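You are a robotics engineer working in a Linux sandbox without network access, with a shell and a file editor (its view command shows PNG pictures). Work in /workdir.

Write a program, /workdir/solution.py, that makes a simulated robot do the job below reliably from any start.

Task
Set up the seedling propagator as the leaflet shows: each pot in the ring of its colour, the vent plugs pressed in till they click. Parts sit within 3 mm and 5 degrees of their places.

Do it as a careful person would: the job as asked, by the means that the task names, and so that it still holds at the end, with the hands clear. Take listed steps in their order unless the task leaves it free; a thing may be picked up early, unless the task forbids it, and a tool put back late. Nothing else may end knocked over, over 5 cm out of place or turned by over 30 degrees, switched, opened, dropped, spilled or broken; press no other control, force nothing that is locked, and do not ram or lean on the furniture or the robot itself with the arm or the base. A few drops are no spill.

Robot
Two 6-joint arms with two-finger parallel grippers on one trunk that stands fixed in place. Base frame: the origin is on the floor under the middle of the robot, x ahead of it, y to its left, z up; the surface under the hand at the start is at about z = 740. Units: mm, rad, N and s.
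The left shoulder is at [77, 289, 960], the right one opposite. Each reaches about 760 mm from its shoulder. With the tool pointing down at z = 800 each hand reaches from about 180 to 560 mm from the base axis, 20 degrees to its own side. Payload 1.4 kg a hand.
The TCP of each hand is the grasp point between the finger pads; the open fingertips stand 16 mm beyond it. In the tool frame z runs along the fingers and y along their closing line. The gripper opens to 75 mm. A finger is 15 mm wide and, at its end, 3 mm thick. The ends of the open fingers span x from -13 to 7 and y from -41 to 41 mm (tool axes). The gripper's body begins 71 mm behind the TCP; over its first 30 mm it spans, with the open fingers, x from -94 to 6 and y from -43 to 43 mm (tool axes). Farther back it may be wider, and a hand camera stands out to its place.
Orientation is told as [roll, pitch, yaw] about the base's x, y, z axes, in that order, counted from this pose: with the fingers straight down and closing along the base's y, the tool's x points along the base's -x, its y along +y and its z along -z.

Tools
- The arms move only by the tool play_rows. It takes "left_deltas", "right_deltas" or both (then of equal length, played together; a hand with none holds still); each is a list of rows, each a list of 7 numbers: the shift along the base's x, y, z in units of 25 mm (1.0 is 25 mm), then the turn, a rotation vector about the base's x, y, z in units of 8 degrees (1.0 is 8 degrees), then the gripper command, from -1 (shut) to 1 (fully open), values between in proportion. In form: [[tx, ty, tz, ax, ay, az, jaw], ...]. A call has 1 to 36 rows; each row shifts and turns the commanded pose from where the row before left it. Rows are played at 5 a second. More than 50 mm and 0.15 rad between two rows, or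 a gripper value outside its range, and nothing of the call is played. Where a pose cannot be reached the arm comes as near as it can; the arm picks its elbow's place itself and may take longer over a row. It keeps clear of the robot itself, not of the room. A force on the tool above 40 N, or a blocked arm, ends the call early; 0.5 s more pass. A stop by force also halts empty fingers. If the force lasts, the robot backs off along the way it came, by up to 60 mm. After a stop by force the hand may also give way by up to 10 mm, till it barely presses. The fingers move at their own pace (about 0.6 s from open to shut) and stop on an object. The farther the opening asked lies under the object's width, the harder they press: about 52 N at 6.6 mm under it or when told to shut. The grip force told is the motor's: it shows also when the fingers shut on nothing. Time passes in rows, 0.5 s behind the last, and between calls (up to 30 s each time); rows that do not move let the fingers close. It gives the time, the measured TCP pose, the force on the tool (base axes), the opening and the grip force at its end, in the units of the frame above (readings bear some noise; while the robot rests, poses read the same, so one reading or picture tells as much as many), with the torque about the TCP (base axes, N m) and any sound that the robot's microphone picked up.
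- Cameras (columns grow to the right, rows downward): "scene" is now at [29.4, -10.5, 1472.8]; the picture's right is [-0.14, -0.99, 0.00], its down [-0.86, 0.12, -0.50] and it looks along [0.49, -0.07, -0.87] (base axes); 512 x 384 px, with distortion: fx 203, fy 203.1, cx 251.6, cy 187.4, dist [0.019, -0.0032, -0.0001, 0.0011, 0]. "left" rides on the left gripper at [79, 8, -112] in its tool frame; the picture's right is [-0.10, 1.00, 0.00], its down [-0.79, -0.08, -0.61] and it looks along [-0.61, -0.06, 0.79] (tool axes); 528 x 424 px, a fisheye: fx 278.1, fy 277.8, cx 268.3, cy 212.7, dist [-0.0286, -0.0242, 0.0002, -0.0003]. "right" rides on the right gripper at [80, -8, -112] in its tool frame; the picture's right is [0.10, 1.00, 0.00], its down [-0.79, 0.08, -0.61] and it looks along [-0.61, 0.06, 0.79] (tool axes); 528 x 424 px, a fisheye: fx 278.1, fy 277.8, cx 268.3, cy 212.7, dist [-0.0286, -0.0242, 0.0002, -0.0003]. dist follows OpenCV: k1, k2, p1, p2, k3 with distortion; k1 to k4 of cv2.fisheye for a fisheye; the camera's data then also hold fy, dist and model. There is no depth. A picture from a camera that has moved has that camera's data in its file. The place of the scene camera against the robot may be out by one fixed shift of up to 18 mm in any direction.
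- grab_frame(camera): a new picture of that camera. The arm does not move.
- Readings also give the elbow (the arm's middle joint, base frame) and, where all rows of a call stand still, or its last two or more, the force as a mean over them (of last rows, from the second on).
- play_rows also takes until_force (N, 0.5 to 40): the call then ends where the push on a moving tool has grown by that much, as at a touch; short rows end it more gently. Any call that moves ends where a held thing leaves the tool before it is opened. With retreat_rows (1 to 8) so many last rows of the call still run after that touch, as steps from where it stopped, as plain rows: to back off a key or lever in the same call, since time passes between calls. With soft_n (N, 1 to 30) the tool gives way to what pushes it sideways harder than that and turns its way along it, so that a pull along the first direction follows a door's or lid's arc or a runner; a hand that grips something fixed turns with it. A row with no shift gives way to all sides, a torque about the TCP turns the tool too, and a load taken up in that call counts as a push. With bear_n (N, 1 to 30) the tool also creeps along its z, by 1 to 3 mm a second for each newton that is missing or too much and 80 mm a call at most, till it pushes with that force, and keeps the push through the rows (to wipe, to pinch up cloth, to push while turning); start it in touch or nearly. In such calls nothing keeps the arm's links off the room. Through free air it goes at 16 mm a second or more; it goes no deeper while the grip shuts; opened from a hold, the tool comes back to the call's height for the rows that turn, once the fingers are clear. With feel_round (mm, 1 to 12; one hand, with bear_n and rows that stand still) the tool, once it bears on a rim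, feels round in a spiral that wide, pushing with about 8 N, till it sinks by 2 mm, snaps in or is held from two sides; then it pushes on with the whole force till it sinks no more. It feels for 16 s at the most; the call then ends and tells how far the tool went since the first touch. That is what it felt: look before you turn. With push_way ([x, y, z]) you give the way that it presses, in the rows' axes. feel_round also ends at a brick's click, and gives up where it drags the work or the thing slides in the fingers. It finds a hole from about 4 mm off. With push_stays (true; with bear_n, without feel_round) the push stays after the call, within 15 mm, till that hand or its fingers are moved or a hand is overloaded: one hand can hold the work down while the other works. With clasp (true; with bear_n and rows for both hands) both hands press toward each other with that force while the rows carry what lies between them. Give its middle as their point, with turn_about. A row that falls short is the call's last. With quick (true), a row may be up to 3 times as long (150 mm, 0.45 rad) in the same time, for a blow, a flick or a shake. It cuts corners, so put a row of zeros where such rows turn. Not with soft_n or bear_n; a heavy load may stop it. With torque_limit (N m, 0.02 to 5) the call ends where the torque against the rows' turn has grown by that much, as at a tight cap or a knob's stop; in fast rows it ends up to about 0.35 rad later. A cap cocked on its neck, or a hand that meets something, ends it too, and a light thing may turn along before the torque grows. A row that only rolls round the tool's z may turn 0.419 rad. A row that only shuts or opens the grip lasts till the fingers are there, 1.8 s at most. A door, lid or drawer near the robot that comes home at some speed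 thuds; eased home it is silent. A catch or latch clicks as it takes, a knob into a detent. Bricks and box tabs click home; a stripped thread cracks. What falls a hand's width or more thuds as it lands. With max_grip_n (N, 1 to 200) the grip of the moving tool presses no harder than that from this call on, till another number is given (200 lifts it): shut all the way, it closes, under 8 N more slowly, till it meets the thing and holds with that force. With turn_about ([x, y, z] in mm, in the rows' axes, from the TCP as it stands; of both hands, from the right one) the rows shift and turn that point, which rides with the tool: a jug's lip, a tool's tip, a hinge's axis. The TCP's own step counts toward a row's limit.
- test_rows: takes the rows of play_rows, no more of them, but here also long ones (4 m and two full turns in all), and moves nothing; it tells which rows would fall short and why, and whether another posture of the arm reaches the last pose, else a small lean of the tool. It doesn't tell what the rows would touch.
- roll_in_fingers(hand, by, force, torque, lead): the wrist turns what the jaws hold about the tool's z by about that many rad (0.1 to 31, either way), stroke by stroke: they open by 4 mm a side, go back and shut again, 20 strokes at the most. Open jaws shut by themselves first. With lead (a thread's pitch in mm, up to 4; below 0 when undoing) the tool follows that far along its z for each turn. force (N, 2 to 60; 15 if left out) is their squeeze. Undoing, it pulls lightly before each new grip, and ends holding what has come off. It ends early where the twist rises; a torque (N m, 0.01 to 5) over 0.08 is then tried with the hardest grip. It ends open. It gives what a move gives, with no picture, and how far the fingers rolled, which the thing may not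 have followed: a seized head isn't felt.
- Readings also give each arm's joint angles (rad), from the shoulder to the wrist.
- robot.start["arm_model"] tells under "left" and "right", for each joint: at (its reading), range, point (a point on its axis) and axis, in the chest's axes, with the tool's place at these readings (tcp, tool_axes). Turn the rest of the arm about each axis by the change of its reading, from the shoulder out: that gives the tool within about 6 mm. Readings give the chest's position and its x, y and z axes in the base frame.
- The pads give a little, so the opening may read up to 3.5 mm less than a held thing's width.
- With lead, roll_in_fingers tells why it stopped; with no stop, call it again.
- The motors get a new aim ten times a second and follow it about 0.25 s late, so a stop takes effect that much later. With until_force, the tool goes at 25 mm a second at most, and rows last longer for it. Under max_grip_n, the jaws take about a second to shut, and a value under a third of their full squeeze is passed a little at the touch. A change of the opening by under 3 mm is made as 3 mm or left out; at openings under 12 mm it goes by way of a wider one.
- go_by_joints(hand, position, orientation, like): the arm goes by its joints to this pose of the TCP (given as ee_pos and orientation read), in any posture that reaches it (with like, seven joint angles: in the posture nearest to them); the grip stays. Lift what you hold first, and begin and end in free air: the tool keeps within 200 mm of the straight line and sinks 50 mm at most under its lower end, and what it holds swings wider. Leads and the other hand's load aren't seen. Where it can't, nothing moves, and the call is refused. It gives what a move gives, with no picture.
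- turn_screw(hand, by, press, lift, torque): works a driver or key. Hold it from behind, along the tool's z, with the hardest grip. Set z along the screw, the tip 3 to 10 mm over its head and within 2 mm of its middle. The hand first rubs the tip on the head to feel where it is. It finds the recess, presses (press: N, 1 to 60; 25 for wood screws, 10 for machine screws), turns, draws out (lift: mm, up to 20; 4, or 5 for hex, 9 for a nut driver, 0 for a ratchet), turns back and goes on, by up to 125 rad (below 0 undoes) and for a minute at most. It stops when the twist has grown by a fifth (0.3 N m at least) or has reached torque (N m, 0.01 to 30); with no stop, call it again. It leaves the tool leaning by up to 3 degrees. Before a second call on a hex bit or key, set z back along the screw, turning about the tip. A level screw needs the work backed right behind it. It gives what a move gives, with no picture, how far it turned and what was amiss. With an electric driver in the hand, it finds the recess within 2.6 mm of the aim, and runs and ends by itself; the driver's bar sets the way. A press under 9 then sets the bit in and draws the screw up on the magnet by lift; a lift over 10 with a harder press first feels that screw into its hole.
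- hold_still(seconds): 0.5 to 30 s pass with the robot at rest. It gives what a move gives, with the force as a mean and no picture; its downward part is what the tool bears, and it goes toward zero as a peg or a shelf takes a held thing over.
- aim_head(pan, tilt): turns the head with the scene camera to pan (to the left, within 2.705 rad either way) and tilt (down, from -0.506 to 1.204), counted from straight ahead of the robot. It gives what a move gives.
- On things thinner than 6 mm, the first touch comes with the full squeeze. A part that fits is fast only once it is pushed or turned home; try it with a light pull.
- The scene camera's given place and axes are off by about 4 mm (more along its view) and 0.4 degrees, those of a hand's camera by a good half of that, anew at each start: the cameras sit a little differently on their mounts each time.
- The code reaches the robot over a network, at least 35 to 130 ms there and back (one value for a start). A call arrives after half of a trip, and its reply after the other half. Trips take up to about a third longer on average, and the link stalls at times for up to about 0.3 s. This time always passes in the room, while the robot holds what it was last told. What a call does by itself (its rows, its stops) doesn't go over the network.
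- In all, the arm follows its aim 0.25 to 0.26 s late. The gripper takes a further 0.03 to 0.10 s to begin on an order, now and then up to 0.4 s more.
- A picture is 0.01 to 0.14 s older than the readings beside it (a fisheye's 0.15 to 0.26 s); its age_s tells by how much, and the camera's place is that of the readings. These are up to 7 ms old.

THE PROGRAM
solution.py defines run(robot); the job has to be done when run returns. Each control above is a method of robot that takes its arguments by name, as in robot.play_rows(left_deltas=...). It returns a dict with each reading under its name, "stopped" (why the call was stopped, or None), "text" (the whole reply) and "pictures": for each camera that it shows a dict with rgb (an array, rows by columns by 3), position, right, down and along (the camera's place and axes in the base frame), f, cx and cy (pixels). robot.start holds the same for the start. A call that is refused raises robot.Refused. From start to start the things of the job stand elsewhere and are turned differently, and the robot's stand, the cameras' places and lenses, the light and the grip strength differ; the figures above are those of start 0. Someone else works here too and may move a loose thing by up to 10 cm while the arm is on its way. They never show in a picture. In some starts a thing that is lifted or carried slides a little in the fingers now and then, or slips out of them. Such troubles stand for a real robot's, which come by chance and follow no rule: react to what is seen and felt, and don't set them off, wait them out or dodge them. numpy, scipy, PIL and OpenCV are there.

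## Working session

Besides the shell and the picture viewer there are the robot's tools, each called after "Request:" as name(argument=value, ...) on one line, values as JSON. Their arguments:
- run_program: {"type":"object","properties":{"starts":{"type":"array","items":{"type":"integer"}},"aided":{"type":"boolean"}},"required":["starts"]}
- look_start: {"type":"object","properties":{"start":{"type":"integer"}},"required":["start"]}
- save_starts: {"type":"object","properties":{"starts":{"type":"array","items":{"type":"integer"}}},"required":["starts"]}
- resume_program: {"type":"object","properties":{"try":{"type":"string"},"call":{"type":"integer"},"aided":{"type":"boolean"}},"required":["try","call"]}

Start 0 reads:
time: 0.0
left_ee_pos: [317.4, 99.1, 963.0]
left_orientation: [-0.014, -0.002, -0.007]
left_contact_force: [-0.6, -0.3, 0.0]
left_wrist_torque: [0.0, 0.0, 0.01]
left_opening: 74.9
left_gripper_force: 0.1
left_joint angles: [0.583, 0.34, 0.0, 1.492, 1.3, 1.56, 0.576]
left_elbow: [150.0, 240.0, 1209.1]
right_ee_pos: [259.5, -464.4, 959.5]
right_orientation: [-0.007, 0.009, -0.004]
right_contact_force: [0.5, 0.7, 0.1]
right_wrist_torque: [0.0, -0.01, -0.01]
right_opening: 74.9
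right_gripper_force: 0.0
right_joint angles: [-0.586, 0.089, 0.0, 1.817, 1.239, 1.581, -0.585]
right_elbow: [95.9, -324.0, 1222.9]
chest position: [-0.1, 0.1, 960.2]
chest axes: [[1.0, 0.0, 0.0], [0.0, 1.0, 0.0], [0.0, 0.0, 1.0]]
head pan, tilt: [-0.138, 1.049]
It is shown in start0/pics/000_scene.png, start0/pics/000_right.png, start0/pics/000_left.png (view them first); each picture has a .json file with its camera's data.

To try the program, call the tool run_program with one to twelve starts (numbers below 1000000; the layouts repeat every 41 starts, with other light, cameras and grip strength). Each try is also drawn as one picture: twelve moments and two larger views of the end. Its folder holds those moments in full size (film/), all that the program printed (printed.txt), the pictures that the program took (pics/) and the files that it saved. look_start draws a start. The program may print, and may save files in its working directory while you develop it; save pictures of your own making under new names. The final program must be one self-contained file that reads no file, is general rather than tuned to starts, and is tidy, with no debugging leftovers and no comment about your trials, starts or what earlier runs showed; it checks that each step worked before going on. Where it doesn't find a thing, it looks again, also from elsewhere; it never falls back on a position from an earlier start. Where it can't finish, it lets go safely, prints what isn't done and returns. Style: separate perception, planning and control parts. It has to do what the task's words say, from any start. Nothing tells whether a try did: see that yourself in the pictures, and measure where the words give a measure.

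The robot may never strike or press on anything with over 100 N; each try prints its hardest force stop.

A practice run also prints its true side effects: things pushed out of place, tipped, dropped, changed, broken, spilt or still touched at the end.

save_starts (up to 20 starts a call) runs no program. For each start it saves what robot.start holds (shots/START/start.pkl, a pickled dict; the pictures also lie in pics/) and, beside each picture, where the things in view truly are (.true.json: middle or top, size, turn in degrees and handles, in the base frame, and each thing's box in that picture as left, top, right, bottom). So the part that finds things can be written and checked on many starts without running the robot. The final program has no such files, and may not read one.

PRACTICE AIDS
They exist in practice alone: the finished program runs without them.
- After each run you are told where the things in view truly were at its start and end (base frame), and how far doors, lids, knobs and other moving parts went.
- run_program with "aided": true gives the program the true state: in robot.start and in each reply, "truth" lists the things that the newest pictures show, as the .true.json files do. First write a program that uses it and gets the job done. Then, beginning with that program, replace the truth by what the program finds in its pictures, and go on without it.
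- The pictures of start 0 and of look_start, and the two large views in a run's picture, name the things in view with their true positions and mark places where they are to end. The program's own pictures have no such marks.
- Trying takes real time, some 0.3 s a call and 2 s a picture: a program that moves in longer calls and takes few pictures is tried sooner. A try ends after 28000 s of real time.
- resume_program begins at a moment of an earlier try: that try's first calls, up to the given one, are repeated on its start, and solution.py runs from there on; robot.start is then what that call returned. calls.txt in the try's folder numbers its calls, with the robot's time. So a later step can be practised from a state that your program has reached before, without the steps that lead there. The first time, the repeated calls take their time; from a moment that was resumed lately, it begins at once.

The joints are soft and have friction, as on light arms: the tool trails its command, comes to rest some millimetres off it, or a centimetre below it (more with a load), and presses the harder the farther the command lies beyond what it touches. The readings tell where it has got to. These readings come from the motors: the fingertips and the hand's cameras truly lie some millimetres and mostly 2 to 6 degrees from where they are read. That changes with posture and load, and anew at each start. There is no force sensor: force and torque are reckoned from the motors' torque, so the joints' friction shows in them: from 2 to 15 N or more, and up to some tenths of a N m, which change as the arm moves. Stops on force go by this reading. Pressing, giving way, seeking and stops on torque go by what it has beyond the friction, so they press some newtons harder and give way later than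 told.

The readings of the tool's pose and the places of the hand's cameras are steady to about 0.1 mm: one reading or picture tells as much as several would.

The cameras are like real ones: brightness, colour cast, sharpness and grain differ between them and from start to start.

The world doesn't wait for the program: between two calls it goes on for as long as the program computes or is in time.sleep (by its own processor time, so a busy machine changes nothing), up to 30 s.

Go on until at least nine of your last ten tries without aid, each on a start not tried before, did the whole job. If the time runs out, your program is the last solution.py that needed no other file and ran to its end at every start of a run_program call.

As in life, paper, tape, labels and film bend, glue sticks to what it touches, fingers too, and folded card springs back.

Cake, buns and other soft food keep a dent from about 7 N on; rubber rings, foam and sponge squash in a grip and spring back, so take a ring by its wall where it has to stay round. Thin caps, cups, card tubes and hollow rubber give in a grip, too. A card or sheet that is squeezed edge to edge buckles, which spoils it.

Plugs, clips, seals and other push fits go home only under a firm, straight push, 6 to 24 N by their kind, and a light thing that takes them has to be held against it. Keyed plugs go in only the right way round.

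```bash
cd /workdir; ls -laR . | head -50; cat start0/pics/*.json; nproc; free -g; python3 -c "import cv2, scipy, numpy; print(cv2.__version__, scipy.__version__, numpy.__version__)"; python3 --version; pip list 2>/dev/null
```

```text
.:
total 16
drwxr-xr-x  4 agent agent 4096 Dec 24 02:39 .
drwxr-xr-x 22 root  root  4096 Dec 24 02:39 ..
drwxr-xr-x  2 agent agent 4096 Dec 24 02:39 pics
drwxr-xr-x  3 agent agent 4096 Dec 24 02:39 start0

./pics:
total 8
drwxr-xr-x 2 agent agent 4096 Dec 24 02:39 .
drwxr-xr-x 4 agent agent 4096 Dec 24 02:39 ..

./start0:
total 12
drwxr-xr-x 3 agent agent 4096 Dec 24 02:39 .
drwxr-xr-x 4 agent agent 4096 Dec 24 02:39 ..
drwxr-xr-x 2 agent agent 4096 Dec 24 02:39 pics

./start0/pics:
total 1000
drwxr-xr-x 2 agent agent   4096 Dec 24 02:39 .
drwxr-xr-x 3 agent agent   4096 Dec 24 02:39 ..
-rw-r--r-- 1 agent agent    274 Jan  1  1970 000_left.json
-rw-r--r-- 1 agent agent 351786 Jan  1  1970 000_left.png
-rw-r--r-- 1 agent agent    275 Jan  1  1970 000_right.json
-rw-r--r-- 1 agent agent 310944 Jan  1  1970 000_right.png
-rw-r--r-- 1 agent agent    273 Jan  1  1970 000_scene.json
-rw-r--r-- 1 agent agent 339036 Jan  1  1970 000_scene.png
{"position": [237.9, 108.7, 1075.2], "right": [0.1043, 0.9945, -0.0134], "down": [0.786, -0.0741, 0.6139], "along": [0.6094, -0.0746, -0.7893], "f": 278.1, "cx": 268.3, "cy": 212.7, "fy": 277.8, "dist": [-0.0286, -0.0242, 0.0002, -0.0003], "model": "fisheye", "age_s": 0.21}{"position": [181.0, -470.8, 1072.9], "right": [-0.0941, 0.9955, -0.0065], "down": [0.7922, 0.0788, 0.6051], "along": [0.6029, 0.0519, -0.7961], "f": 278.1, "cx": 268.3, "cy": 212.7, "fy": 277.8, "dist": [-0.0286, -0.0242, 0.0002, -0.0003], "model": "fisheye", "age_s": 0.18}{"position": [29.4, -10.5, 1472.8], "right": [-0.137, -0.9906, 0.0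], "down": [-0.8588, 0.1188, -0.4984], "along": [0.4937, -0.0683, -0.8669], "f": 203.0, "cx": 251.6, "cy": 187.4, "fy": 203.1, "dist": [0.019, -0.0032, -0.0001, 0.0011, 0], "model": "radial", "age_s": 0.033}2
               total        used        free      shared  buff/cache   available
Mem:               3           0           3           0           0           3
Swap:              0           0           0
4.12.0 1.16.1 2.3.5
Python 3.13.15
```

View /workdir/start0/pics/000_scene.png

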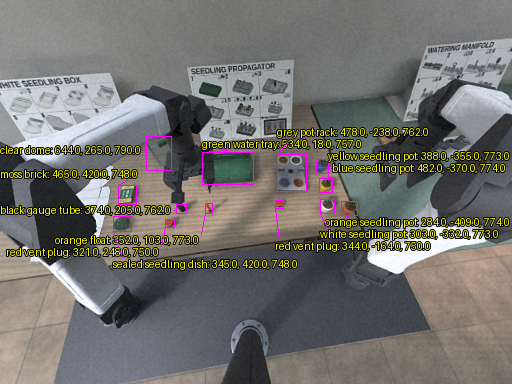

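View /workdir/start0/pics/000_left.png

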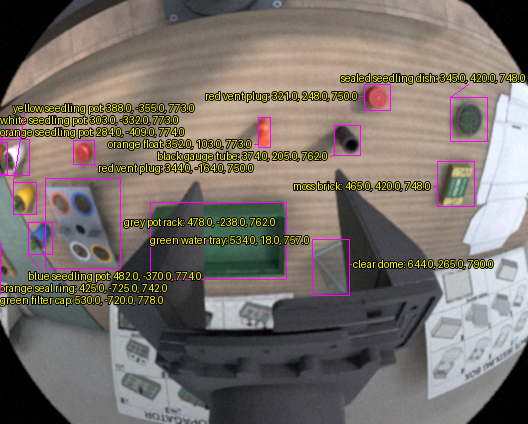

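View /workdir/start0/pics/000_right.png

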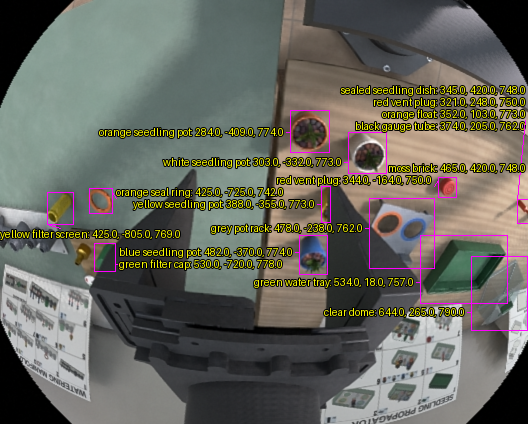

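Request:
save_starts(starts=[0,1,2,3,4,5,6,7,8,9,10,11,12,13,14,15,16,17,18,19])

```text
shots/0: start.pkl, pics/000_scene.true.json, pics/000_right.true.json, pics/000_left.true.json
shots/1: start.pkl, pics/000_scene.true.json, pics/000_right.true.json, pics/000_left.true.json
shots/2: start.pkl, pics/000_scene.true.json, pics/000_right.true.json, pics/000_left.true.json
shots/3: start.pkl, pics/000_scene.true.json, pics/000_right.true.json, pics/000_left.true.json
shots/4: start.pkl, pics/000_scene.true.json, pics/000_right.true.json, pics/000_left.true.json
shots/5: start.pkl, pics/000_scene.true.json, pics/000_right.true.json, pics/000_left.true.json
shots/6: start.pkl, pics/000_scene.true.json, pics/000_right.true.json, pics/000_left.true.json
shots/7: start.pkl, pics/000_scene.true.json, pics/000_right.true.json, pics/000_left.true.json
shots/8: start.pkl, pics/000_scene.true.json, pics/000_right.true.json, pics/000_left.true.json
shots/9: start.pkl, pics/000_scene.true.json, pics/000_right.true.json, pics/000_left.true.json
shots/10: start.pkl, pics/000_scene.true.json, pics/000_right.true.json, pics/000_left.true.json
shots/11: start.pkl, pics/000_scene.true.json, pics/000_right.true.json, pics/000_left.true.json
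shots/12: start.pkl, pics/000_scene.true.json, pics/000_right.true.json, pics/000_left.true.json
shots/13: start.pkl, pics/000_scene.true.json, pics/000_right.true.json, pics/000_left.true.json
shots/14: start.pkl, pics/000_scene.true.json, pics/000_right.true.json, pics/000_left.true.json
shots/15: start.pkl, pics/000_scene.true.json, pics/000_right.true.json, pics/000_left.true.json
shots/16: start.pkl, pics/000_scene.true.json, pics/000_right.true.json, pics/000_left.true.json
shots/17: start.pkl, pics/000_scene.true.json, pics/000_right.true.json, pics/000_left.true.json
shots/18: start.pkl, pics/000_scene.true.json, pics/000_right.true.json, pics/000_left.true.json
shots/19: start.pkl, pics/000_scene.true.json, pics/000_right.true.json, pics/000_left.true.json
```

Request:
look_start(start=1)

```text
time: 0.0
left_ee_pos: [262.8, 70.4, 1008.7]
left_orientation: [-0.016, 0.0, -0.005]
left_contact_force: [-0.4, 0.3, -0.5]
left_wrist_torque: [-0.04, 0.0, -0.05]
left_opening: 75.1
left_gripper_force: 0.0
left_joint angles: [0.744, 0.248, 0.0, 1.431, 1.452, 1.559, 0.74]
left_elbow: [121.9, 243.0, 1216.0]
right_ee_pos: [278.5, -183.5, 1010.0]
right_orientation: [0.007, 0.002, 0.0]
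right_contact_force: [-0.5, 0.0, -0.3]
right_wrist_torque: [0.0, 0.01, 0.02]
right_opening: 75.1
right_gripper_force: 0.1
right_joint angles: [0.414, 0.061, 0.0, 1.644, 1.436, 1.564, 0.414]
right_elbow: [93.0, -285.0, 1224.0]
chest position: [0.0, -0.1, 960.1]
chest axes: [[1.0, 0.0, 0.0], [0.0, 1.0, 0.0], [0.0, 0.0, 1.0]]
head pan, tilt: [-0.206, 0.99]
pictures: runs/002_start1/pics/000_scene.png, runs/002_start1/pics/000_right.png, runs/002_start1/pics/000_left.png
```

```bash
cd /workdir; ls shots/0 shots/0/pics; cat shots/0/pics/000_scene.true.json; echo; python3 -c "
import pickle
s=pickle.load(open('shots/0/start.pkl','rb'))
for k,v in s.items():
    if k=='pictures':
        for c,p in v.items(): print(c,{a:(b if a!='rgb' else b.shape) for a,b in p.items()})
    else: print(k,repr(v))
"
```

```text
shots/0:
pics
start.pkl

shots/0/pics:
000_left.json
000_left.png
000_left.true.json
000_right.json
000_right.png
000_right.true.json
000_scene.json
000_scene.png
000_scene.true.json
{"time_s": 0.0, "things": [{"name": "green water tray", "centre": [534.0, 18.0, 757.0], "size": [202.0, 132.0, 34.0], "yaw": 86.0, "tilt": 0, "foot_top_z": [740.0, 774.0], "box": [202, 152, 253, 184]}, {"name": "grey pot rack", "centre": [478.0, -238.0, 762.0], "size": [179.0, 109.0, 44.0], "yaw": -9.0, "tilt": 0, "foot_top_z": [740.0, 784.0], "box": [277, 154, 306, 191]}, {"name": "clear dome", "centre": [644.0, 265.0, 790.0], "size": [192.0, 122.0, 100.0], "yaw": 29.0, "tilt": 0, "foot_top_z": [740.0, 840.0], "box": [146, 136, 171, 170]}, {"name": "orange seedling pot", "centre": [284.0, -409.0, 774.0], "size": [42.0, 42.0, 68.0], "yaw": 91.0, "tilt": 0, "foot_top_z": [740.0, 808.0], "box": [341, 201, 357, 215]}, {"name": "white seedling pot", "centre": [303.0, -332.0, 773.0], "size": [42.0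, 42.0, 67.0], "yaw": 23.0, "tilt": 0, "foot_top_z": [740.0, 807.0], "box": [320, 199, 334, 213]}, {"name": "blue seedling pot", "centre": [482.0, -370.0, 774.0], "size": [42.0, 42.0, 68.0], "yaw": 145.0, "tilt": 0, "foot_top_z": [740.0, 808.0], "box": [316, 159, 328, 173]}, {"name": "yellow seedling pot", "centre": [388.0, -355.0, 773.0], "size": [42.0, 42.0, 66.0], "yaw": 88.0, "tilt": 0, "foot_top_z": [740.0, 806.0], "box": [319, 178, 332, 192]}, {"name": "black gauge tube", "centre": [374.0, 205.0, 762.0], "size": [22.0, 22.0, 44.0], "yaw": -94.0, "tilt": 0, "foot_top_z": [740.0, 784.0], "box": [176, 204, 186, 213]}, {"name": "orange float", "centre": [352.0, 103.0, 773.0], "size": [14.0, 14.0, 66.0], "yaw": 80.0, "tilt": 0, "foot_top_z": [740.0, 806.0], "box": [205, 203, 212, 213]}, {"name": "red vent plug", "centre": [344.0, -164.0, 750.0], "size": [28.0, 28.0, 20.0], "yaw": 85.0, "tilt": 0, "foot_top_z": [740.0, 760.0], "box": [275, 200, 283, 208]}, {"name": "red vent plug", "centre": [321.0, 248.0, 750.0], "size": [28.0, 28.0, 20.0], "yaw": 52.0, "tilt": 0, "foot_top_z": [740.0, 760.0], "box": [165, 219, 174, 227]}, {"name": "orange seal ring", "centre": [425.0, -725.0, 742.0], "size": [46.0, 46.0, 5.0], "yaw": 90.0, "tilt": 0, "foot_top_z": [740.0, 745.0]}, {"name": "sealed seedling dish", "centre": [345.0, 420.0, 748.0], "size": [54.0, 54.0, 17.0], "yaw": 90.0, "tilt": 0, "foot_top_z": [740.0, 757.0], "box": [113, 216, 131, 231]}, {"name": "moss brick", "centre": [465.0, 420.0, 748.0], "size": [75.0, 48.0, 17.0], "yaw": -2.0, "tilt": 0, "foot_top_z": [740.0, 757.0], "box": [118, 185, 136, 204]}, {"name": "green filter cap", "centre": [530.0, -720.0, 778.0], "size": [47.0, 47.0, 40.0], "yaw": -90.0, "tilt": 0, "foot_top_z": [758.0, 798.0]}, {"name": "yellow filter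 screen", "centre": [425.0, -805.0, 769.0], "size": [24.0, 24.0, 58.0], "yaw": 90.0, "tilt": 0, "foot_top_z": [740.0, 798.0]}]}
stopped None
text 'time: 0.0\nleft_ee_pos: [317.4, 99.1, 963.0]\nleft_orientation: [-0.014, -0.002, -0.007]\nleft_contact_force: [-0.6, -0.3, 0.0]\nleft_wrist_torque: [0.0, 0.0, 0.01]\nleft_opening: 74.9\nleft_gripper_force: 0.1\nleft_joint angles: [0.583, 0.34, 0.0, 1.492, 1.3, 1.56, 0.576]\nleft_elbow: [150.0, 240.0, 1209.1]\nright_ee_pos: [259.5, -464.4, 959.5]\nright_orientation: [-0.007, 0.009, -0.004]\nright_contact_force: [0.5, 0.7, 0.1]\nright_wrist_torque: [0.0, -0.01, -0.01]\nright_opening: 74.9\nright_gripper_force: 0.0\nright_joint angles: [-0.586, 0.089, 0.0, 1.817, 1.239, 1.581, -0.585]\nright_elbow: [95.9, -324.0, 1222.9]\nchest position: [-0.1, 0.1, 960.2]\nchest axes: [[1.0, 0.0, 0.0], [0.0, 1.0, 0.0], [0.0, 0.0, 1.0]]\nhead pan, tilt: [-0.138, 1.049]'
time 0.0
left_ee_pos [317.4, 99.1, 963.0]
left_orientation [-0.014, -0.002, -0.007]
left_contact_force [-0.6, -0.3, 0.0]
left_wrist_torque [0.0, 0.0, 0.01]
left_opening 74.9
left_gripper_force 0.1
left_joint angles [0.583, 0.34, 0.0, 1.492, 1.3, 1.56, 0.576]
left_elbow [150.0, 240.0, 1209.1]
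right_ee_pos [259.5, -464.4, 959.5]
right_orientation [-0.007, 0.009, -0.004]
right_contact_force [0.5, 0.7, 0.1]
right_wrist_torque [0.0, -0.01, -0.01]
right_opening 74.9
right_gripper_force 0.0
right_joint angles [-0.586, 0.089, 0.0, 1.817, 1.239, 1.581, -0.585]
right_elbow [95.9, -324.0, 1222.9]
chest position [-0.1, 0.1, 960.2]
chest axes [[1.0, 0.0, 0.0], [0.0, 1.0, 0.0], [0.0, 0.0, 1.0]]
head pan, tilt [-0.138, 1.049]
scene {'position': array([  29.4,  -10.5, 1472.8]), 'right': array([-0.137 , -0.9906,  0.    ]), 'down': array([-0.8588,  0.1188, -0.4984]), 'along': array([ 0.4937, -0.0683, -0.8669]), 'f': 203.0, 'cx': 251.6, 'cy': 187.4, 'fy': 203.1, 'dist': array([ 0.019 , -0.0032, -0.0001,  0.0011,  0.    ]), 'model': 'radial', 'age_s': 0.033, 'rgb': (384, 512, 3)}
right {'position': array([ 181. , -470.8, 1072.9]), 'right': array([-0.0941,  0.9955, -0.0065]), 'down': array([0.7922, 0.0788, 0.6051]), 'along': array([ 0.6029,  0.0519, -0.7961]), 'f': 278.1, 'cx': 268.3, 'cy': 212.7, 'fy': 277.8, 'dist': array([-0.0286, -0.0242,  0.0002, -0.0003]), 'model': 'fisheye', 'age_s': 0.18, 'rgb': (424, 528, 3)}
left {'position': array([ 237.9,  108.7, 1075.2]), 'right': array([ 0.1043,  0.9945, -0.0134]), 'down': array([ 0.786 , -0.0741,  0.6139]), 'along': array([ 0.6094, -0.0746, -0.7893]), 'f': 278.1, 'cx': 268.3, 'cy': 212.7, 'fy': 277.8, 'dist': array([-0.0286, -0.0242,  0.0002, -0.0003]), 'model': 'fisheye', 'age_s': 0.21, 'rgb': (424, 528, 3)}
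arm_model {'left': {'at': [0.58311, 0.34086, 0.0, 1.49173, 1.30062, 1.5598, 0.57666], 'range': [[-2.58309, 3.01942], [-1.53589, 2.05949], [0.0, 0.0], [0.03491, 3.05433], [-1.53589, 1.53589], [0.03491, 3.10669], [-2.05949, 2.05949]], 'point': [[60.0, 300.0, -40.9], [76.7, 289.0, 0.0], [76.7, 289.0, 0.0], [150.4, 240.4, 248.8], [360.9, 101.5, 243.3], [394.4, 79.5, 169.7], [361.4, 100.7, 134.1]], 'axis': [[0.0, 0.0, -1.0], [0.5506, 0.8348, 0.0], [0.0, 0.0, 0.0], [0.5506, 0.8348, 0.0], [0.5506, 0.8348, 0.0], [0.8348, -0.5506, 0.0083], [-0.0009, 0.0138, 0.9999]], 'slides': [False, False, False, False, False, False, False], 'tcp': [317.5, 99.2, 3.0], 'tool_axes': [[-1.0, 0.0065, -0.001], [0.0065, 0.9999, -0.0138], [0.0009, -0.0138, -0.9999]]}, 'right': {'at': [-0.5873, 0.08866, 0.0, 1.81602, 1.23988, 1.58162, -0.58434], 'range': [[-2.58309, 3.01942], [-1.53589, 2.05949], [0.0, 0.0], [0.03491, 3.05433], [-1.53589, 1.53589], [0.03491, 3.10669], [-2.05949, 2.05949]], 'point': [[60.0, -300.0, -40.9], [76.7, -311.1, 0.0], [76.7, -311.1, 0.0], [96.1, -324.0, 263.0], [305.2, -463.2, 239.4], [337.8, -484.9, 165.3], [304.7, -463.3, 130.1]], 'axis': [[0.0, 0.0, 1.0], [0.5541, 0.8324, 0.0], [0.0, 0.0, 0.0], [0.5541, 0.8324, 0.0], [0.5541, 0.8324, 0.0], [-0.8324, 0.5541, 0.003], [-0.0085, -0.0074, -0.9999]], 'slides': [False, False, False, False, False, False, False], 'tcp': [259.6, -464.2, -0.5], 'tool_axes': [[-1.0, 0.003, 0.0085], [0.003, 1.0, -0.0074], [-0.0085, -0.0074, -0.9999]]}}
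```

View /workdir/runs/002_start1/pics/000_scene.png

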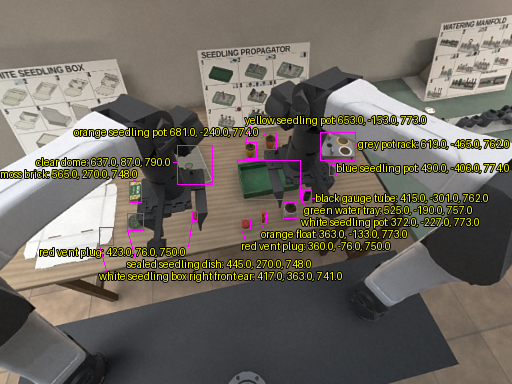

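```bash
cd /workdir; mkdir -p tmp; cat > tmp/mont.py <<'E'
import sys, cv2, numpy as np
def mont(files, cols, scale=1.0, out='tmp/m.png', crop=None):
    ims=[]
    for f in files:
        im=cv2.imread(f) if isinstance(f,str) else f
        if crop: im=im[crop[1]:crop[3],crop[0]:crop[2]]
        im=cv2.resize(im,None,fx=scale,fy=scale,interpolation=cv2.INTER_CUBIC)
        ims.append(im)
    h=max(i.shape[0] for i in ims); w=max(i.shape[1] for i in ims)
    rows=(len(ims)+cols-1)//cols
    M=np.zeros((rows*h,cols*w,3),np.uint8)
    for k,i in enumerate(ims):
        r,c=divmod(k,cols); M[r*h:r*h+i.shape[0],c*w:c*w+i.shape[1]]=i
    cv2.imwrite(out,M)
if __name__=='__main__':
    mont(sys.argv[4:],int(sys.argv[1]),float(sys.argv[2]),sys.argv[3])
E
python3 tmp/mont.py 3 1.0 tmp/m.png shots/{0,1,2,3,4,5,6,7,8}/pics/000_scene.png
python3 - <<'E'
import json,glob
for s in range(20):
    T={}
    for c in ['scene','left','right']:
        for t in json.load(open(f'shots/{s}/pics/000_{c}.true.json'))['things']:
            T[(t['name'],tuple(t['centre']))]=t
    print(s, '; '.join(f"{t['name'].split()[0][:3]}{t['name'].split()[-1][:4]} {int(t['centre'][0])},{int(t['centre'][1])},{int(t['centre'][2])}"+(f" y{int(t['yaw'])}" if t['name'].split()[-1] in('tray','rack','dome') else '') for t in T.values() if any(k in t['name'] for k in['tray','rack','dome','pot','gauge','float','vent'])))
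E
```

```text
0 gretray 534,18,757 y86; grerack 478,-238,762 y-9; cledome 644,265,790 y29; orapot 284,-409,774; whipot 303,-332,773; blupot 482,-370,774; yelpot 388,-355,773; blatube 374,205,762; orafloa 352,103,773; redplug 344,-164,750; redplug 321,248,750
1 gretray 525,-190,757 y-90; grerack 619,-465,762 y-104; cledome 637,87,790 y12; orapot 681,-240,774; whipot 372,-227,773; blupot 490,-406,774; yelpot 653,-153,773; blatube 415,-301,762; orafloa 363,-133,773; redplug 360,-76,750; redplug 423,76,750
2 gretray 507,-182,757 y174; grerack 634,-429,762 y-82; cledome 506,85,790 y-22; orapot 410,-322,774; whipot 427,-434,773; blupot 409,-511,774; yelpot 305,-512,773; blatube 296,-316,762; orafloa 256,-91,773; redplug 333,-251,750; redplug 264,-14,750
3 gretray 369,18,757 y99; grerack 487,-209,762 y9; cledome 481,266,790 y-12; orapot 218,-24,774; whipot 539,108,773; blupot 349,-322,774; yelpot 508,-322,773; blatube 303,191,762; orafloa 224,143,773; redplug 314,271,750; redplug 267,379,750
4 gretray 358,-118,757 y102; grerack 516,-341,762 y86; cledome 363,228,790 y164; orapot 267,-289,774; whipot 514,-168,773; blupot 278,-400,774; yelpot 413,-305,773; blatube 201,-56,762; orafloa 239,87,773; redplug 423,85,750; redplug 508,-66,750
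5 gretray 650,-119,757 y-158; grerack 711,-406,762 y153; cledome 705,143,790 y-133; orapot 488,-72,774; whipot 483,-211,773; blupot 441,-292,774; yelpot 504,-390,773; blatube 398,-42,762; orafloa 472,71,773; redplug 546,54,750; redplug 530,125,750
6 gretray 532,-111,757 y149; grerack 626,-439,762 y-177; cledome 591,134,790 y92; orapot 386,-313,774; whipot 457,-308,773; blupot 304,-176,774; yelpot 463,-387,773; blatube 348,13,762; orafloa 271,2,773; redplug 331,113,750; redplug 310,177,750
7 gretray 493,-18,757 y-177; grerack 492,-309,762 y72; cledome 524,206,790 y26; orapot 280,-309,774; whipot 317,-203,773; blupot 307,-400,774; yelpot 296,-64,773; blatube 246,-205,762; orafloa 347,142,773; redplug 316,227,750; redplug 281,6,750
8 gretray 590,-141,757 y170; grerack 668,-388,762 y-100; cledome 676,107,790 y95; orapot 429,-443,774; whipot 435,-373,773; blupot 419,-153,774; yelpot 537,-397,773; blatube 370,124,762; orafloa 440,3,773; redplug 514,-2,750; redplug 448,189,750
9 gretray 486,-23,757 y110; grerack 665,-284,762 y83; cledome 543,310,790 y-102; orapot 273,-236,774; whipot 503,-380,773; blupot 323,-165,774; yelpot 309,-60,773; blatube 277,10,762; orafloa 305,83,773; redplug 377,282,750; redplug 262,303,750
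10 gretray 493,-34,757 y79; grerack 453,-261,762 y98; cledome 438,306,790 y139; orapot 248,-41,774; whipot 284,-169,773; blupot 218,-205,774; yelpot 329,-102,773; blatube 403,130,762; orafloa 343,136,773; redplug 207,120,750; redplug 239,283,750
11 gretray 356,-50,757 y-98; grerack 519,-300,762 y79; cledome 412,202,790 y-152; orapot 496,-10,774; whipot 322,-306,773; blupot 236,-248,774; yelpot 229,-155,773; blatube 230,226,762; orafloa 272,114,773; redplug 219,73,750; redplug 228,298,750
12 gretray 407,-199,757 y-105; grerack 419,-578,762 y-113; cledome 468,84,790 y107; orapot 359,-382,774; whipot 245,-58,773; blupot 286,-361,774; yelpot 669,-478,773; blatube 323,162,762; orafloa 347,43,773; redplug 542,-78,750; redplug 268,-116,750
13 gretray 469,-133,757 y-145; grerack 700,-217,762 y-106; cledome 624,114,790 y11; orapot 394,-462,774; whipot 738,-369,773; blupot 460,-324,774; yelpot 559,-341,773; blatube 407,163,762; orafloa 386,34,773; redplug 456,142,750; redplug 629,2,750
14 gretray 575,31,757 y-172; grerack 733,-265,762 y-91; cledome 572,246,790 y134; orapot 345,-355,774; whipot 451,-339,773; blupot 420,-22,774; yelpot 422,-184,773; blatube 407,87,762; orafloa 343,57,773; redplug 408,192,750; redplug 354,-94,750
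15 gretray 621,53,757 y-172; grerack 676,-250,762 y-10; cledome 543,348,790 y-4; orapot 655,-121,774; whipot 460,-106,773; blupot 521,-293,774; yelpot 427,59,773; blatube 407,137,762; orafloa 420,182,773; redplug 396,-5,750; redplug 673,198,750
16 gretray 401,-156,757 y-90; grerack 575,-302,762 y-177; cledome 570,215,790 y88; orapot 481,-417,774; whipot 335,-341,773; blupot 284,-217,774; yelpot 583,-86,773; blatube 262,-117,762; orafloa 334,68,773; redplug 259,184,750; redplug 419,71,750
17 gretray 601,8,757 y-94; grerack 489,-468,762 y114; cledome 447,164,790 y87; orapot 326,-286,774; whipot 506,-177,773; blupot 347,-441,774; yelpot 395,-293,773; blatube 474,-94,762; orafloa 434,-78,773; redplug 349,72,750; redplug 296,150,750
18 gretray 332,-146,757 y-57; grerack 548,-441,762 y163; cledome 650,110,790 y-11; orapot 384,-345,774; whipot 495,-283,773; blupot 276,-360,774; yelpot 605,-141,773; blatube 292,184,762; orafloa 271,4,773; redplug 505,-183,750; redplug 351,32,750
19 gretray 438,-49,757 y4; grerack 472,-256,762 y1; cledome 445,259,790 y-61; orapot 278,-335,774; whipot 280,-159,773; blupot 509,-387,774; yelpot 271,-30,773; blatube 572,62,762; orafloa 270,123,773; redplug 274,197,750; redplug 640,203,750
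```

View /workdir/tmp/m.png

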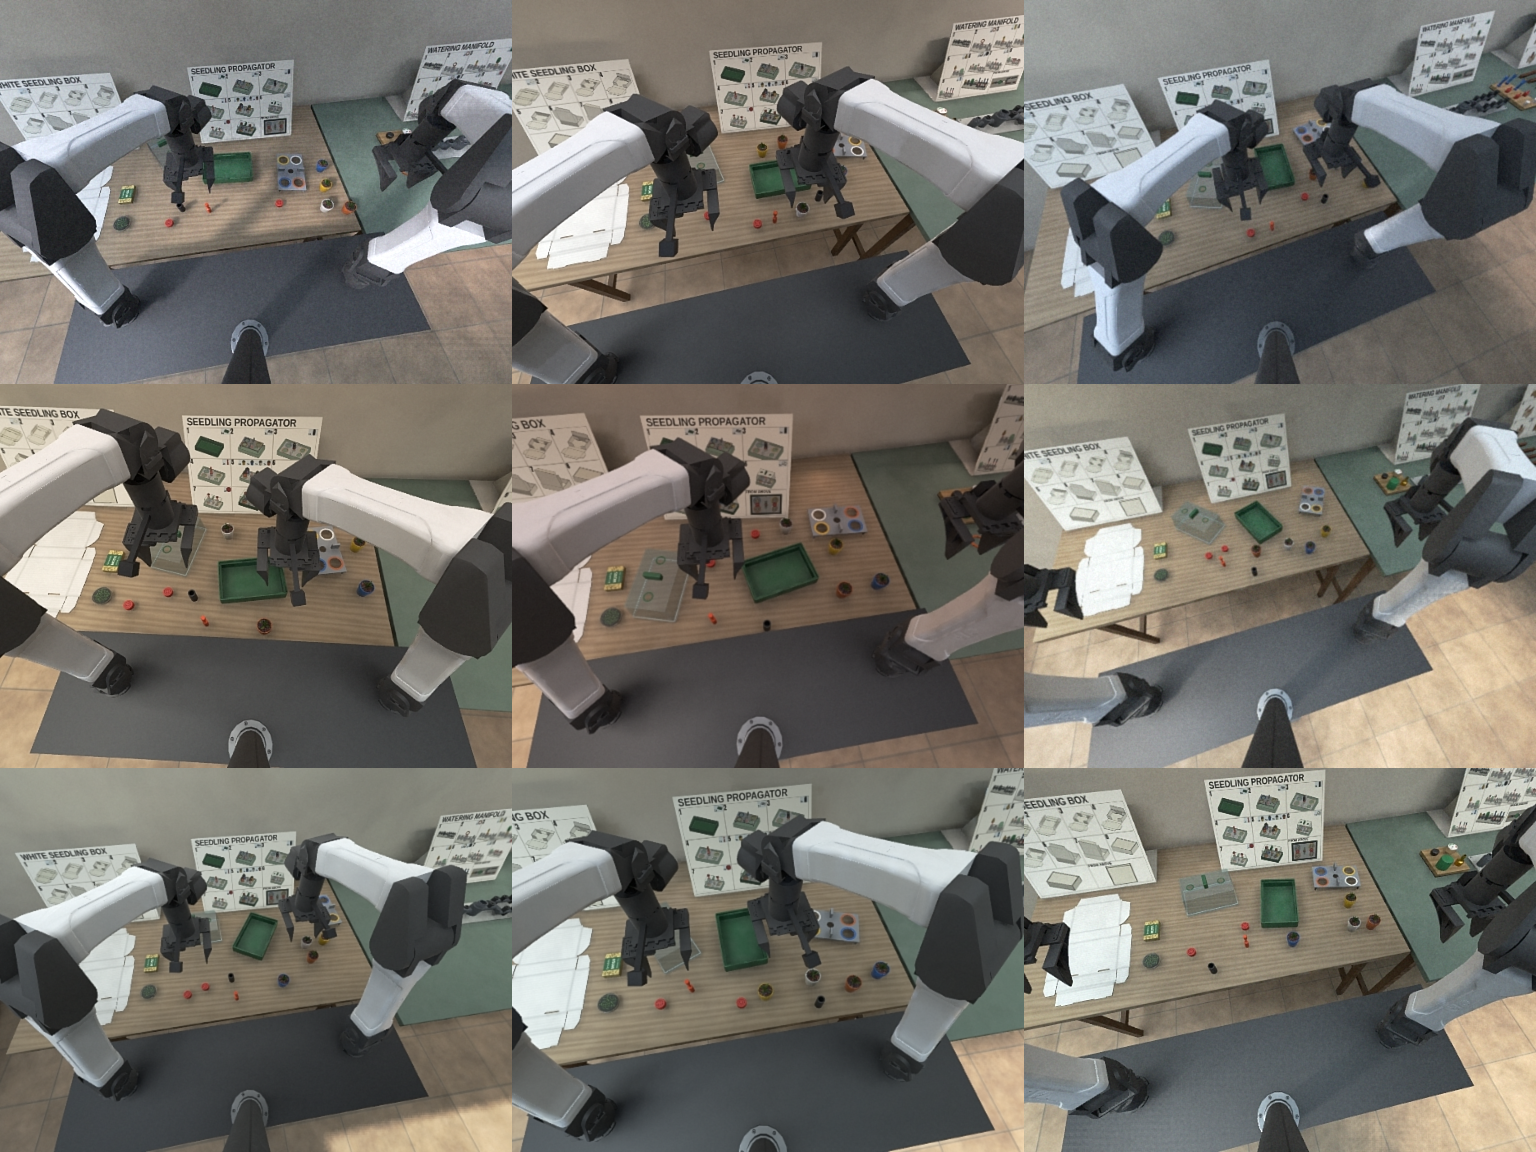

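```bash
cd /workdir; cat > tmp/geo.py <<'E'
import numpy as np, cv2, json, pickle
from scipy.spatial.transform import Rotation as Rot
def ray(p,uv):
    uv=np.asarray(uv,float).reshape(-1,1,2)
    K=np.array([[p['f'],0,p['cx']],[0,p['fy'],p['cy']],[0,0,1]])
    d=np.array(p['dist'],float)
    if p['model']=='fisheye':
        n=cv2.fisheye.undistortPoints(uv,K,d)
    else: n=cv2.undistortPoints(uv,K,d)
    n=n.reshape(-1,2)
    R=np.array([p['right'],p['down'],p['along']]).T
    v=np.c_[n,np.ones(len(n))]@R.T
    return v/np.linalg.norm(v,axis=1)[:,None]
def onz(p,uv,z):
    v=ray(p,uv); o=np.array(p['position'])
    return o+v*((z-o[2])/v[:,2])[:,None]
E
python3 - <<'E'
import sys; sys.path.insert(0,'tmp')
from geo import *
p=json.load(open('shots/0/pics/000_scene.json'))
print(onz(p,[[190,143],[292,136],[240,140]],740))
p=json.load(open('shots/3/pics/000_scene.json'))
print(onz(p,[[185,133],[317,130]],740))
im=cv2.imread('shots/8/pics/000_scene.png')[0:200,150:360]
cv2.imwrite('tmp/m.png',cv2.resize(im,None,fx=5,fy=5,interpolation=cv2.INTER_CUBIC))
E
```

```text
[[ 727.80174559  188.55013103  740.        ]
 [ 705.09697152 -302.05728679  740.        ]
 [ 714.41764944  -48.94650304  740.        ]]
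[[ 603.66308467  270.31763607  740.        ]
 [ 639.22289543 -204.47381296  740.        ]]
```

View /workdir/tmp/m.png

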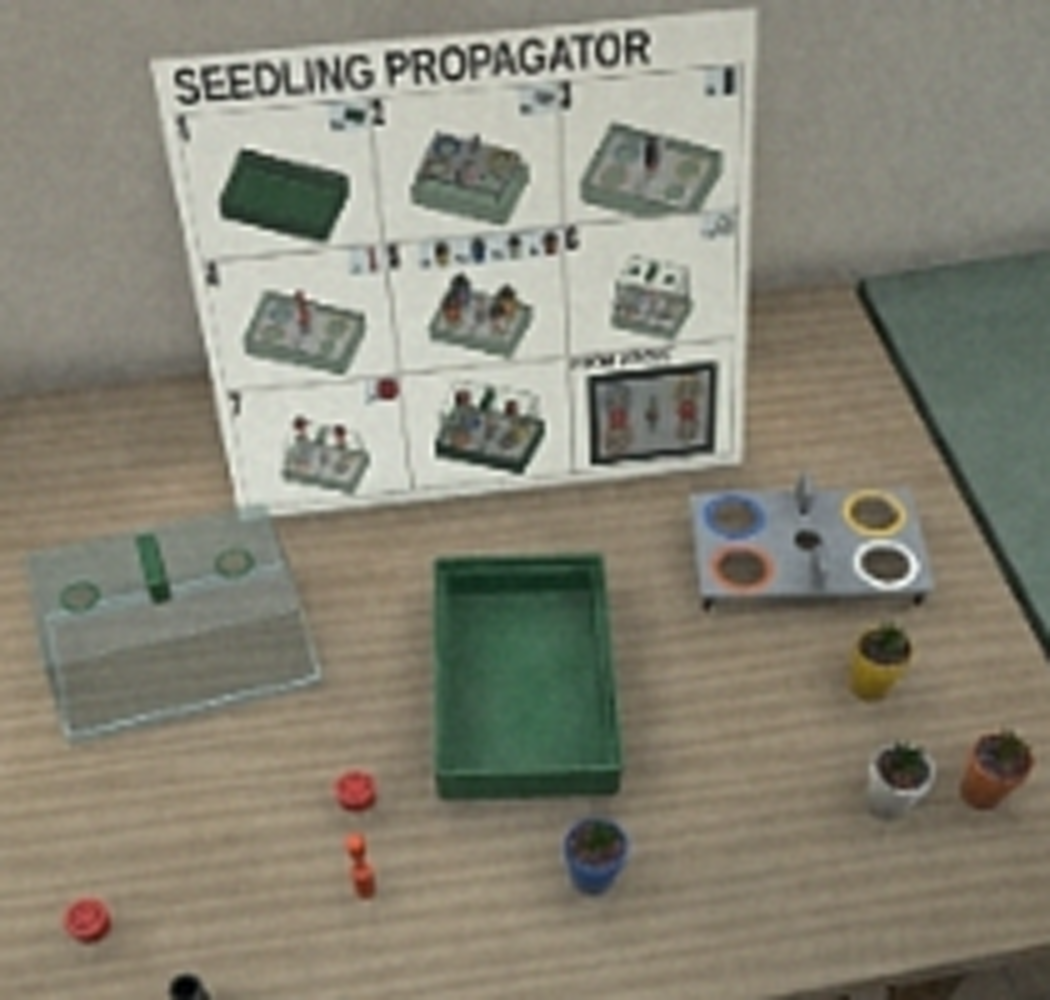

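Request:
save_starts(starts=[20,21,22,23,24,25,26,27,28,29])

```text
shots/20: start.pkl, pics/000_scene.true.json, pics/000_right.true.json, pics/000_left.true.json
shots/21: start.pkl, pics/000_scene.true.json, pics/000_right.true.json, pics/000_left.true.json
shots/22: start.pkl, pics/000_scene.true.json, pics/000_right.true.json, pics/000_left.true.json
shots/23: start.pkl, pics/000_scene.true.json, pics/000_right.true.json, pics/000_left.true.json
shots/24: start.pkl, pics/000_scene.true.json, pics/000_right.true.json, pics/000_left.true.json
shots/25: start.pkl, pics/000_scene.true.json, pics/000_right.true.json, pics/000_left.true.json
shots/26: start.pkl, pics/000_scene.true.json, pics/000_right.true.json, pics/000_left.true.json
shots/27: start.pkl, pics/000_scene.true.json, pics/000_right.true.json, pics/000_left.true.json
shots/28: start.pkl, pics/000_scene.true.json, pics/000_right.true.json, pics/000_left.true.json
shots/29: start.pkl, pics/000_scene.true.json, pics/000_right.true.json, pics/000_left.true.json
```

```bash
cd /workdir; cat > tmp/base.py <<'E'
import numpy as np, cv2, json, pickle, time
from scipy.spatial.transform import Rotation as Rot
np.set_printoptions(precision=2, suppress=True, linewidth=160)
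R0=np.diag([-1.,1,-1])
def Rof(o): return Rot.from_euler('xyz',o).as_matrix()@R0
def Rd(roll,pitch,yaw): return Rof(np.radians([roll,pitch,yaw]))
class Arm:
    def __init__(s,robot,name):
        s.r=robot; s.n=name; s.last=robot.start
        s.p=np.array(robot.start[name+'_ee_pos']); s.R=Rof(robot.start[name+'_orientation']); s.jaw=robot.start[name+'_opening']/37.5-1
        s.jaw=float(np.clip(s.jaw,-1,1))
    def rows(s,p,R,jaw=None,step=40,rstep=0.13,tail=0):
        if jaw is None: jaw=s.jaw
        d=np.array(p)-s.p; rv=Rot.from_matrix(R@s.R.T).as_rotvec()
        n=int(max(1,np.ceil(np.linalg.norm(d)/step),np.ceil(np.linalg.norm(rv)/rstep)))
        return [[*map(float,d/n/25),*map(float,np.degrees(rv)/n/8),jaw]]*n+[[0,0,0,0,0,0,jaw]]*tail
    def go(s,p,R=None,jaw=None,step=40,tail=0,show=True,**kw):
        if R is None: R=s.R
        rows=s.rows(p,R,jaw,step,tail=tail)
        for i in range(0,len(rows),36):
            r=s.r.play_rows(**{s.n+'_deltas':rows[i:i+36]},**kw)
        s.p=np.array(p,float); s.R=R; s.last=r
        if jaw is not None: s.jaw=jaw
        if show: print(s.n,'cmd',s.p,'err',np.array(r[s.n+'_ee_pos'])-s.p,'rot',np.degrees(Rot.from_matrix(Rof(r[s.n+'_orientation'])@R.T).as_rotvec()),'F',r[s.n+'_contact_force'],'op',r[s.n+'_opening'],r['stopped'],'t',r['time'])
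        return r
E
cat tmp/base.py > solution.py; cat >> solution.py <<'E'
def run(robot):
    print(robot.start.keys(), [m for m in dir(robot) if not m.startswith('_')])
    print(robot.start.get('truth'))
    L=Arm(robot,'left'); R=Arm(robot,'right')
    r=R.go([250,-400,1000],Rd(0,0,0))
    print(r['text']); print(r.keys(), r['pictures'].keys())
    r=L.go([400,100,1050],Rd(0,-45,0),tail=2)
    for z,x in [(1020,620),(930,585),(860,555)]:
        for y in [170,30,-110]:
            r=L.go([x,y,z],Rd(0,-48,0),tail=3)
            g=robot.grab_frame(camera='left')
    print(g['text'],g.keys())
    r=L.go([400,100,1050],Rd(0,0,0),tail=2)
E
```

```text
(no output)
```

Request:
run_program(starts=[3], aided=true)

```text
start 3: the program ran to its end; ended at 25 s after 21 calls; force stops 0; side effects: none; picture: runs/004_start3/film.png
truly, at the start (base frame, mm): green water tray middle [369.0, 18.0, 757.0], turned 99.0 degrees; grey pot rack middle [487.0, -209.0, 762.0], turned 9.0 degrees; clear dome middle [481.0, 266.0, 790.0], turned -12.0 degrees; orange seedling pot middle [218.0, -24.0, 774.0], turned -53.0 degrees; white seedling pot middle [539.0, 108.0, 773.0], turned 93.0 degrees; blue seedling pot middle [349.0, -322.0, 774.0], turned -42.0 degrees; yellow seedling pot middle [508.0, -322.0, 773.0], turned 95.0 degrees; black gauge tube middle [303.0, 191.0, 762.0], turned 166.0 degrees; orange float middle [224.0, 143.0, 773.0], turned 108.0 degrees; red vent plug middle [314.0, 271.0, 750.0], turned 133.0 degrees; red vent plug middle [267.0, 379.0, 750.0], turned -50.0 degrees; sealed seedling dish middle [295.0, 470.0, 748.0], turned 90.0 degrees; moss brick middle [415.0, 470.0, 748.0], turned -2.0 degrees
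truly, at the end (base frame, mm): green water tray middle [369.0, 18.0, 757.0], turned 99.0 degrees; grey pot rack middle [487.0, -209.0, 762.0], turned 9.0 degrees; clear dome middle [481.0, 266.0, 790.0], turned -12.0 degrees; orange seedling pot middle [218.0, -24.0, 774.0], turned -53.0 degrees; white seedling pot middle [539.0, 108.0, 773.0], turned 93.0 degrees; blue seedling pot middle [349.0, -322.0, 774.0], turned -42.0 degrees; yellow seedling pot middle [508.0, -322.0, 773.0], turned 95.0 degrees; black gauge tube middle [303.0, 191.0, 762.0], turned 166.0 degrees; orange float middle [224.0, 143.0, 773.0], turned 108.0 degrees; red vent plug middle [314.0, 271.0, 750.0], turned 133.0 degrees; red vent plug middle [267.0, 379.0, 750.0], turned -50.0 degrees; moss brick middle [415.0, 470.0, 748.0], turned -2.0 degrees; sealed seedling dish middle [295.0, 470.0, 748.0], turned 90.0 degrees; orange seal ring middle [375.0, -675.0, 742.0], turned 90.0 degrees; green filter cap middle [480.0, -670.0, 778.0], turned -90.0 degrees; white seedling box right back ear middle [443.0, 563.0, 741.0], turned to 0.0 degrees (shut 90.0, open 0.0)
truly, parts that move: white seedling box right lid wing turns from 90 (shut) to 0 (open) degrees: 0 at the start, 0 to 0 on the way, 0 at the end; white seedling box right back ear turns from 90 (shut) to 0 (open) degrees: 0 at the start, 0 to 0 on the way, 0 at the end; white seedling box right side turns from 90 (shut) to 0 (open) degrees: 0 at the start, 0 to 0 on the way, 0 at the end
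1]
left_wrist_torque: [-0.02, 0.0, 0.01]
left_opening: 75.0
left_gripper_force: 0.1
left_joint angles: [0.415, 0.056, 0.0, 1.644, 1.433, 1.578, 0.412]
left_elbow: [91.8, 285.8, 1223.9]
right_ee_pos: [247.4, -400.3, 999.5]
right_orientation: [-0.01, -0.002, -0.002]
right_contact_force: [-1.8, 0.9, -1.4]
right_wrist_torque: [0.02, 0.01, -0.01]
right_opening: 75.0
right_gripper_force: 0.1
right_joint angles: [-0.403, -0.079, 0.0, 1.824, 1.391, 1.581, -0.401]
right_elbow: [59.0, -300.0, 1222.9]
right joints allow a turn about the tool's z of: [2.618, -1.745]
chest position: [0.1, -0.1, 959.9]
chest axes: [[1.0, 0.0, 0.0], [0.0, 1.0, 0.0], [0.0, 0.0, 1.0]]
head pan, tilt: [0.047, 1.101]
dict_keys(['stopped', 'text', 'time', 'left_ee_pos', 'left_orientation', 'left_contact_force', 'left_wrist_torque', 'left_opening', 'left_gripper_force', 'left_joint angles', 'left_elbow', 'right_ee_pos', 'right_orientation', 'right_contact_force', 'right_wrist_torque', 'right_opening', 'right_gripper_force', 'right_joint angles', 'right_elbow', "right joints allow a turn about the tool's z of", 'chest position', 'chest axes', 'head pan, tilt', 'truth', 'pictures']) dict_keys([])
left cmd [ 400.  100. 1050.] err [ 1.2  0.4 -3.7] rot [-0.08  0.6   0.03] F [0.6, -0.1, 1.1] op 75.0 None t 4.5
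left cmd [ 620.  170. 1020.] err [-1.7  1.3  5.3] rot [-0.15 -0.82  0.52] F [-2.8, 0.1, -1.5] op 75.0 None t 6.9
left cmd [ 620.   30. 1020.] err [-3.9 32.8 -7.9] rot [ 0.47  1.07 -0.47] F [0.2, -0.4, 0.1] op 75.0 None t 8.3
left cmd [ 620. -110. 1020.] err [ -3.9 171.8  -6. ] rot [ 0.28  0.79 -0.51] F [-0.2, -0.3, -0.6] op 75.0 None t 9.1
left cmd [585. 170. 930.] err [ -2.6 167.1  -5.7] rot [-0.12  0.5   0.45] F [2.3, 0.1, -0.3] op 75.0 None t 12.0
left cmd [585.  30. 930.] err [ -4.5 164.6   2.9] rot [-0.31 -0.82 -0.63] F [-1.8, 0.5, 0.2] op 75.0 None t 14.0
left cmd [ 585. -110.  930.] err [ -8.5 165.1   2.5] rot [-0.38 -0.41 -0.66] F [-0.6, 1.7, -0.8] op 75.0 None t 16.1
left cmd [555. 170. 860.] err [ -3.4 169.1  -1.6] rot [-0.12  0.5   0.5 ] F [1.2, 0.1, -0.4] op 75.0 None t 18.9
left cmd [555.  30. 860.] err [ -2.9 167.1   1.9] rot [-0.27 -0.47 -0.59] F [-0.8, 0.0, 0.6] op 75.0 None t 20.9
left cmd [ 555. -110.  860.] err [ -7.  168.1   3.4] rot [-0.46 -0.3  -0.63] F [-1.5, 1.1, 0.5] op 75.0 None t 23.0
taken dict_keys(['stopped', 'text', 'taken', 'truth', 'pictures'])
left cmd [ 400.  100. 1050.] err [ 10.6 144.7 -21.4] rot [ 0.23 -6.3   0.01] F [-1.2, -0.4, -0.9] op 75.0 None t 25.4
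```

```bash
cd /workdir; ls runs/004_start3 runs/004_start3/pics | head -80; cat runs/004_start3/calls.txt | cut -c1-400; head -c 1500 runs/004_start3/printed.txt
```

```text
runs/004_start3:
calls.txt
film
film.png
pics
printed.txt
solution.py

runs/004_start3/pics:
000_left.json
000_left.png
000_right.json
000_right.png
000_scene.json
000_scene.png
005_left.json
005_left.png
007_left.json
007_left.png
009_left.json
009_left.png
012_left.json
012_left.png
014_left.json
014_left.png
016_left.json
016_left.png
019_left.json
019_left.png
021_left.json
021_left.png
023_left.json
023_left.png
1 2.4 s play_rows
2 4.5 s play_rows
3 6.9 s play_rows
4 6.9 s grab_frame
5 8.3 s play_rows
6 8.4 s grab_frame
7 9.1 s play_rows
8 9.2 s grab_frame
9 12.0 s play_rows
10 12.1 s grab_frame
11 14.0 s play_rows
12 14.2 s grab_frame
13 16.1 s play_rows
14 16.2 s grab_frame
15 18.9 s play_rows
16 19.0 s grab_frame
17 20.9 s play_rows
18 21.0 s grab_frame
19 23.0 s play_rows
20 23.0 s grab_frame
21 25.4 s play_rows
dict_keys(['stopped', 'text', 'time', 'left_ee_pos', 'left_orientation', 'left_contact_force', 'left_wrist_torque', 'left_opening', 'left_gripper_force', 'left_joint angles', 'left_elbow', 'right_ee_pos', 'right_orientation', 'right_contact_force', 'right_wrist_torque', 'right_opening', 'right_gripper_force', 'right_joint angles', 'right_elbow', 'chest position', 'chest axes', 'head pan, tilt', 'truth', 'pictures', 'arm_model']) ['Refused', 'start']
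[{'name': 'green water tray', 'centre': [369.0, 18.0, 757.0], 'size': [202.0, 132.0, 34.0], 'yaw': 99.0, 'tilt': 0, 'foot_top_z': [740.0, 774.0]}, {'name': 'grey pot rack', 'centre': [487.0, -209.0, 762.0], 'size': [179.0, 109.0, 44.0], 'yaw': 9.0, 'tilt': 0, 'foot_top_z': [740.0, 784.0]}, {'name': 'clear dome', 'centre': [481.0, 266.0, 790.0], 'size': [192.0, 122.0, 100.0], 'yaw': -12.0, 'tilt': 0, 'foot_top_z': [740.0, 840.0]}, {'name': 'orange seedling pot', 'centre': [218.0, -24.0, 774.0], 'size': [42.0, 42.0, 68.0], 'yaw': -53.0, 'tilt': 0, 'foot_top_z': [740.0, 808.0]}, {'name': 'white seedling pot', 'centre': [539.0, 108.0, 773.0], 'size': [42.0, 42.0, 67.0], 'yaw': 93.0, 'tilt': 0, 'foot_top_z': [740.0, 807.0]}, {'name': 'blue seedling pot', 'centre': [349.0, -322.0, 774.0], 'size': [42.0, 42.0, 68.0], 'yaw': -42.0, 'tilt': 0, 'foot_top_z': [740.0, 808.0]}, {'name': 'yellow seedling pot', 'centre': [508.0, -322.0, 773.0], 'size': [42.0, 42.0, 66.0], 'yaw': 95.0, 'tilt': 0, 'foot_top_z': [740.0, 806.0]}, {'name': 'black gau
```

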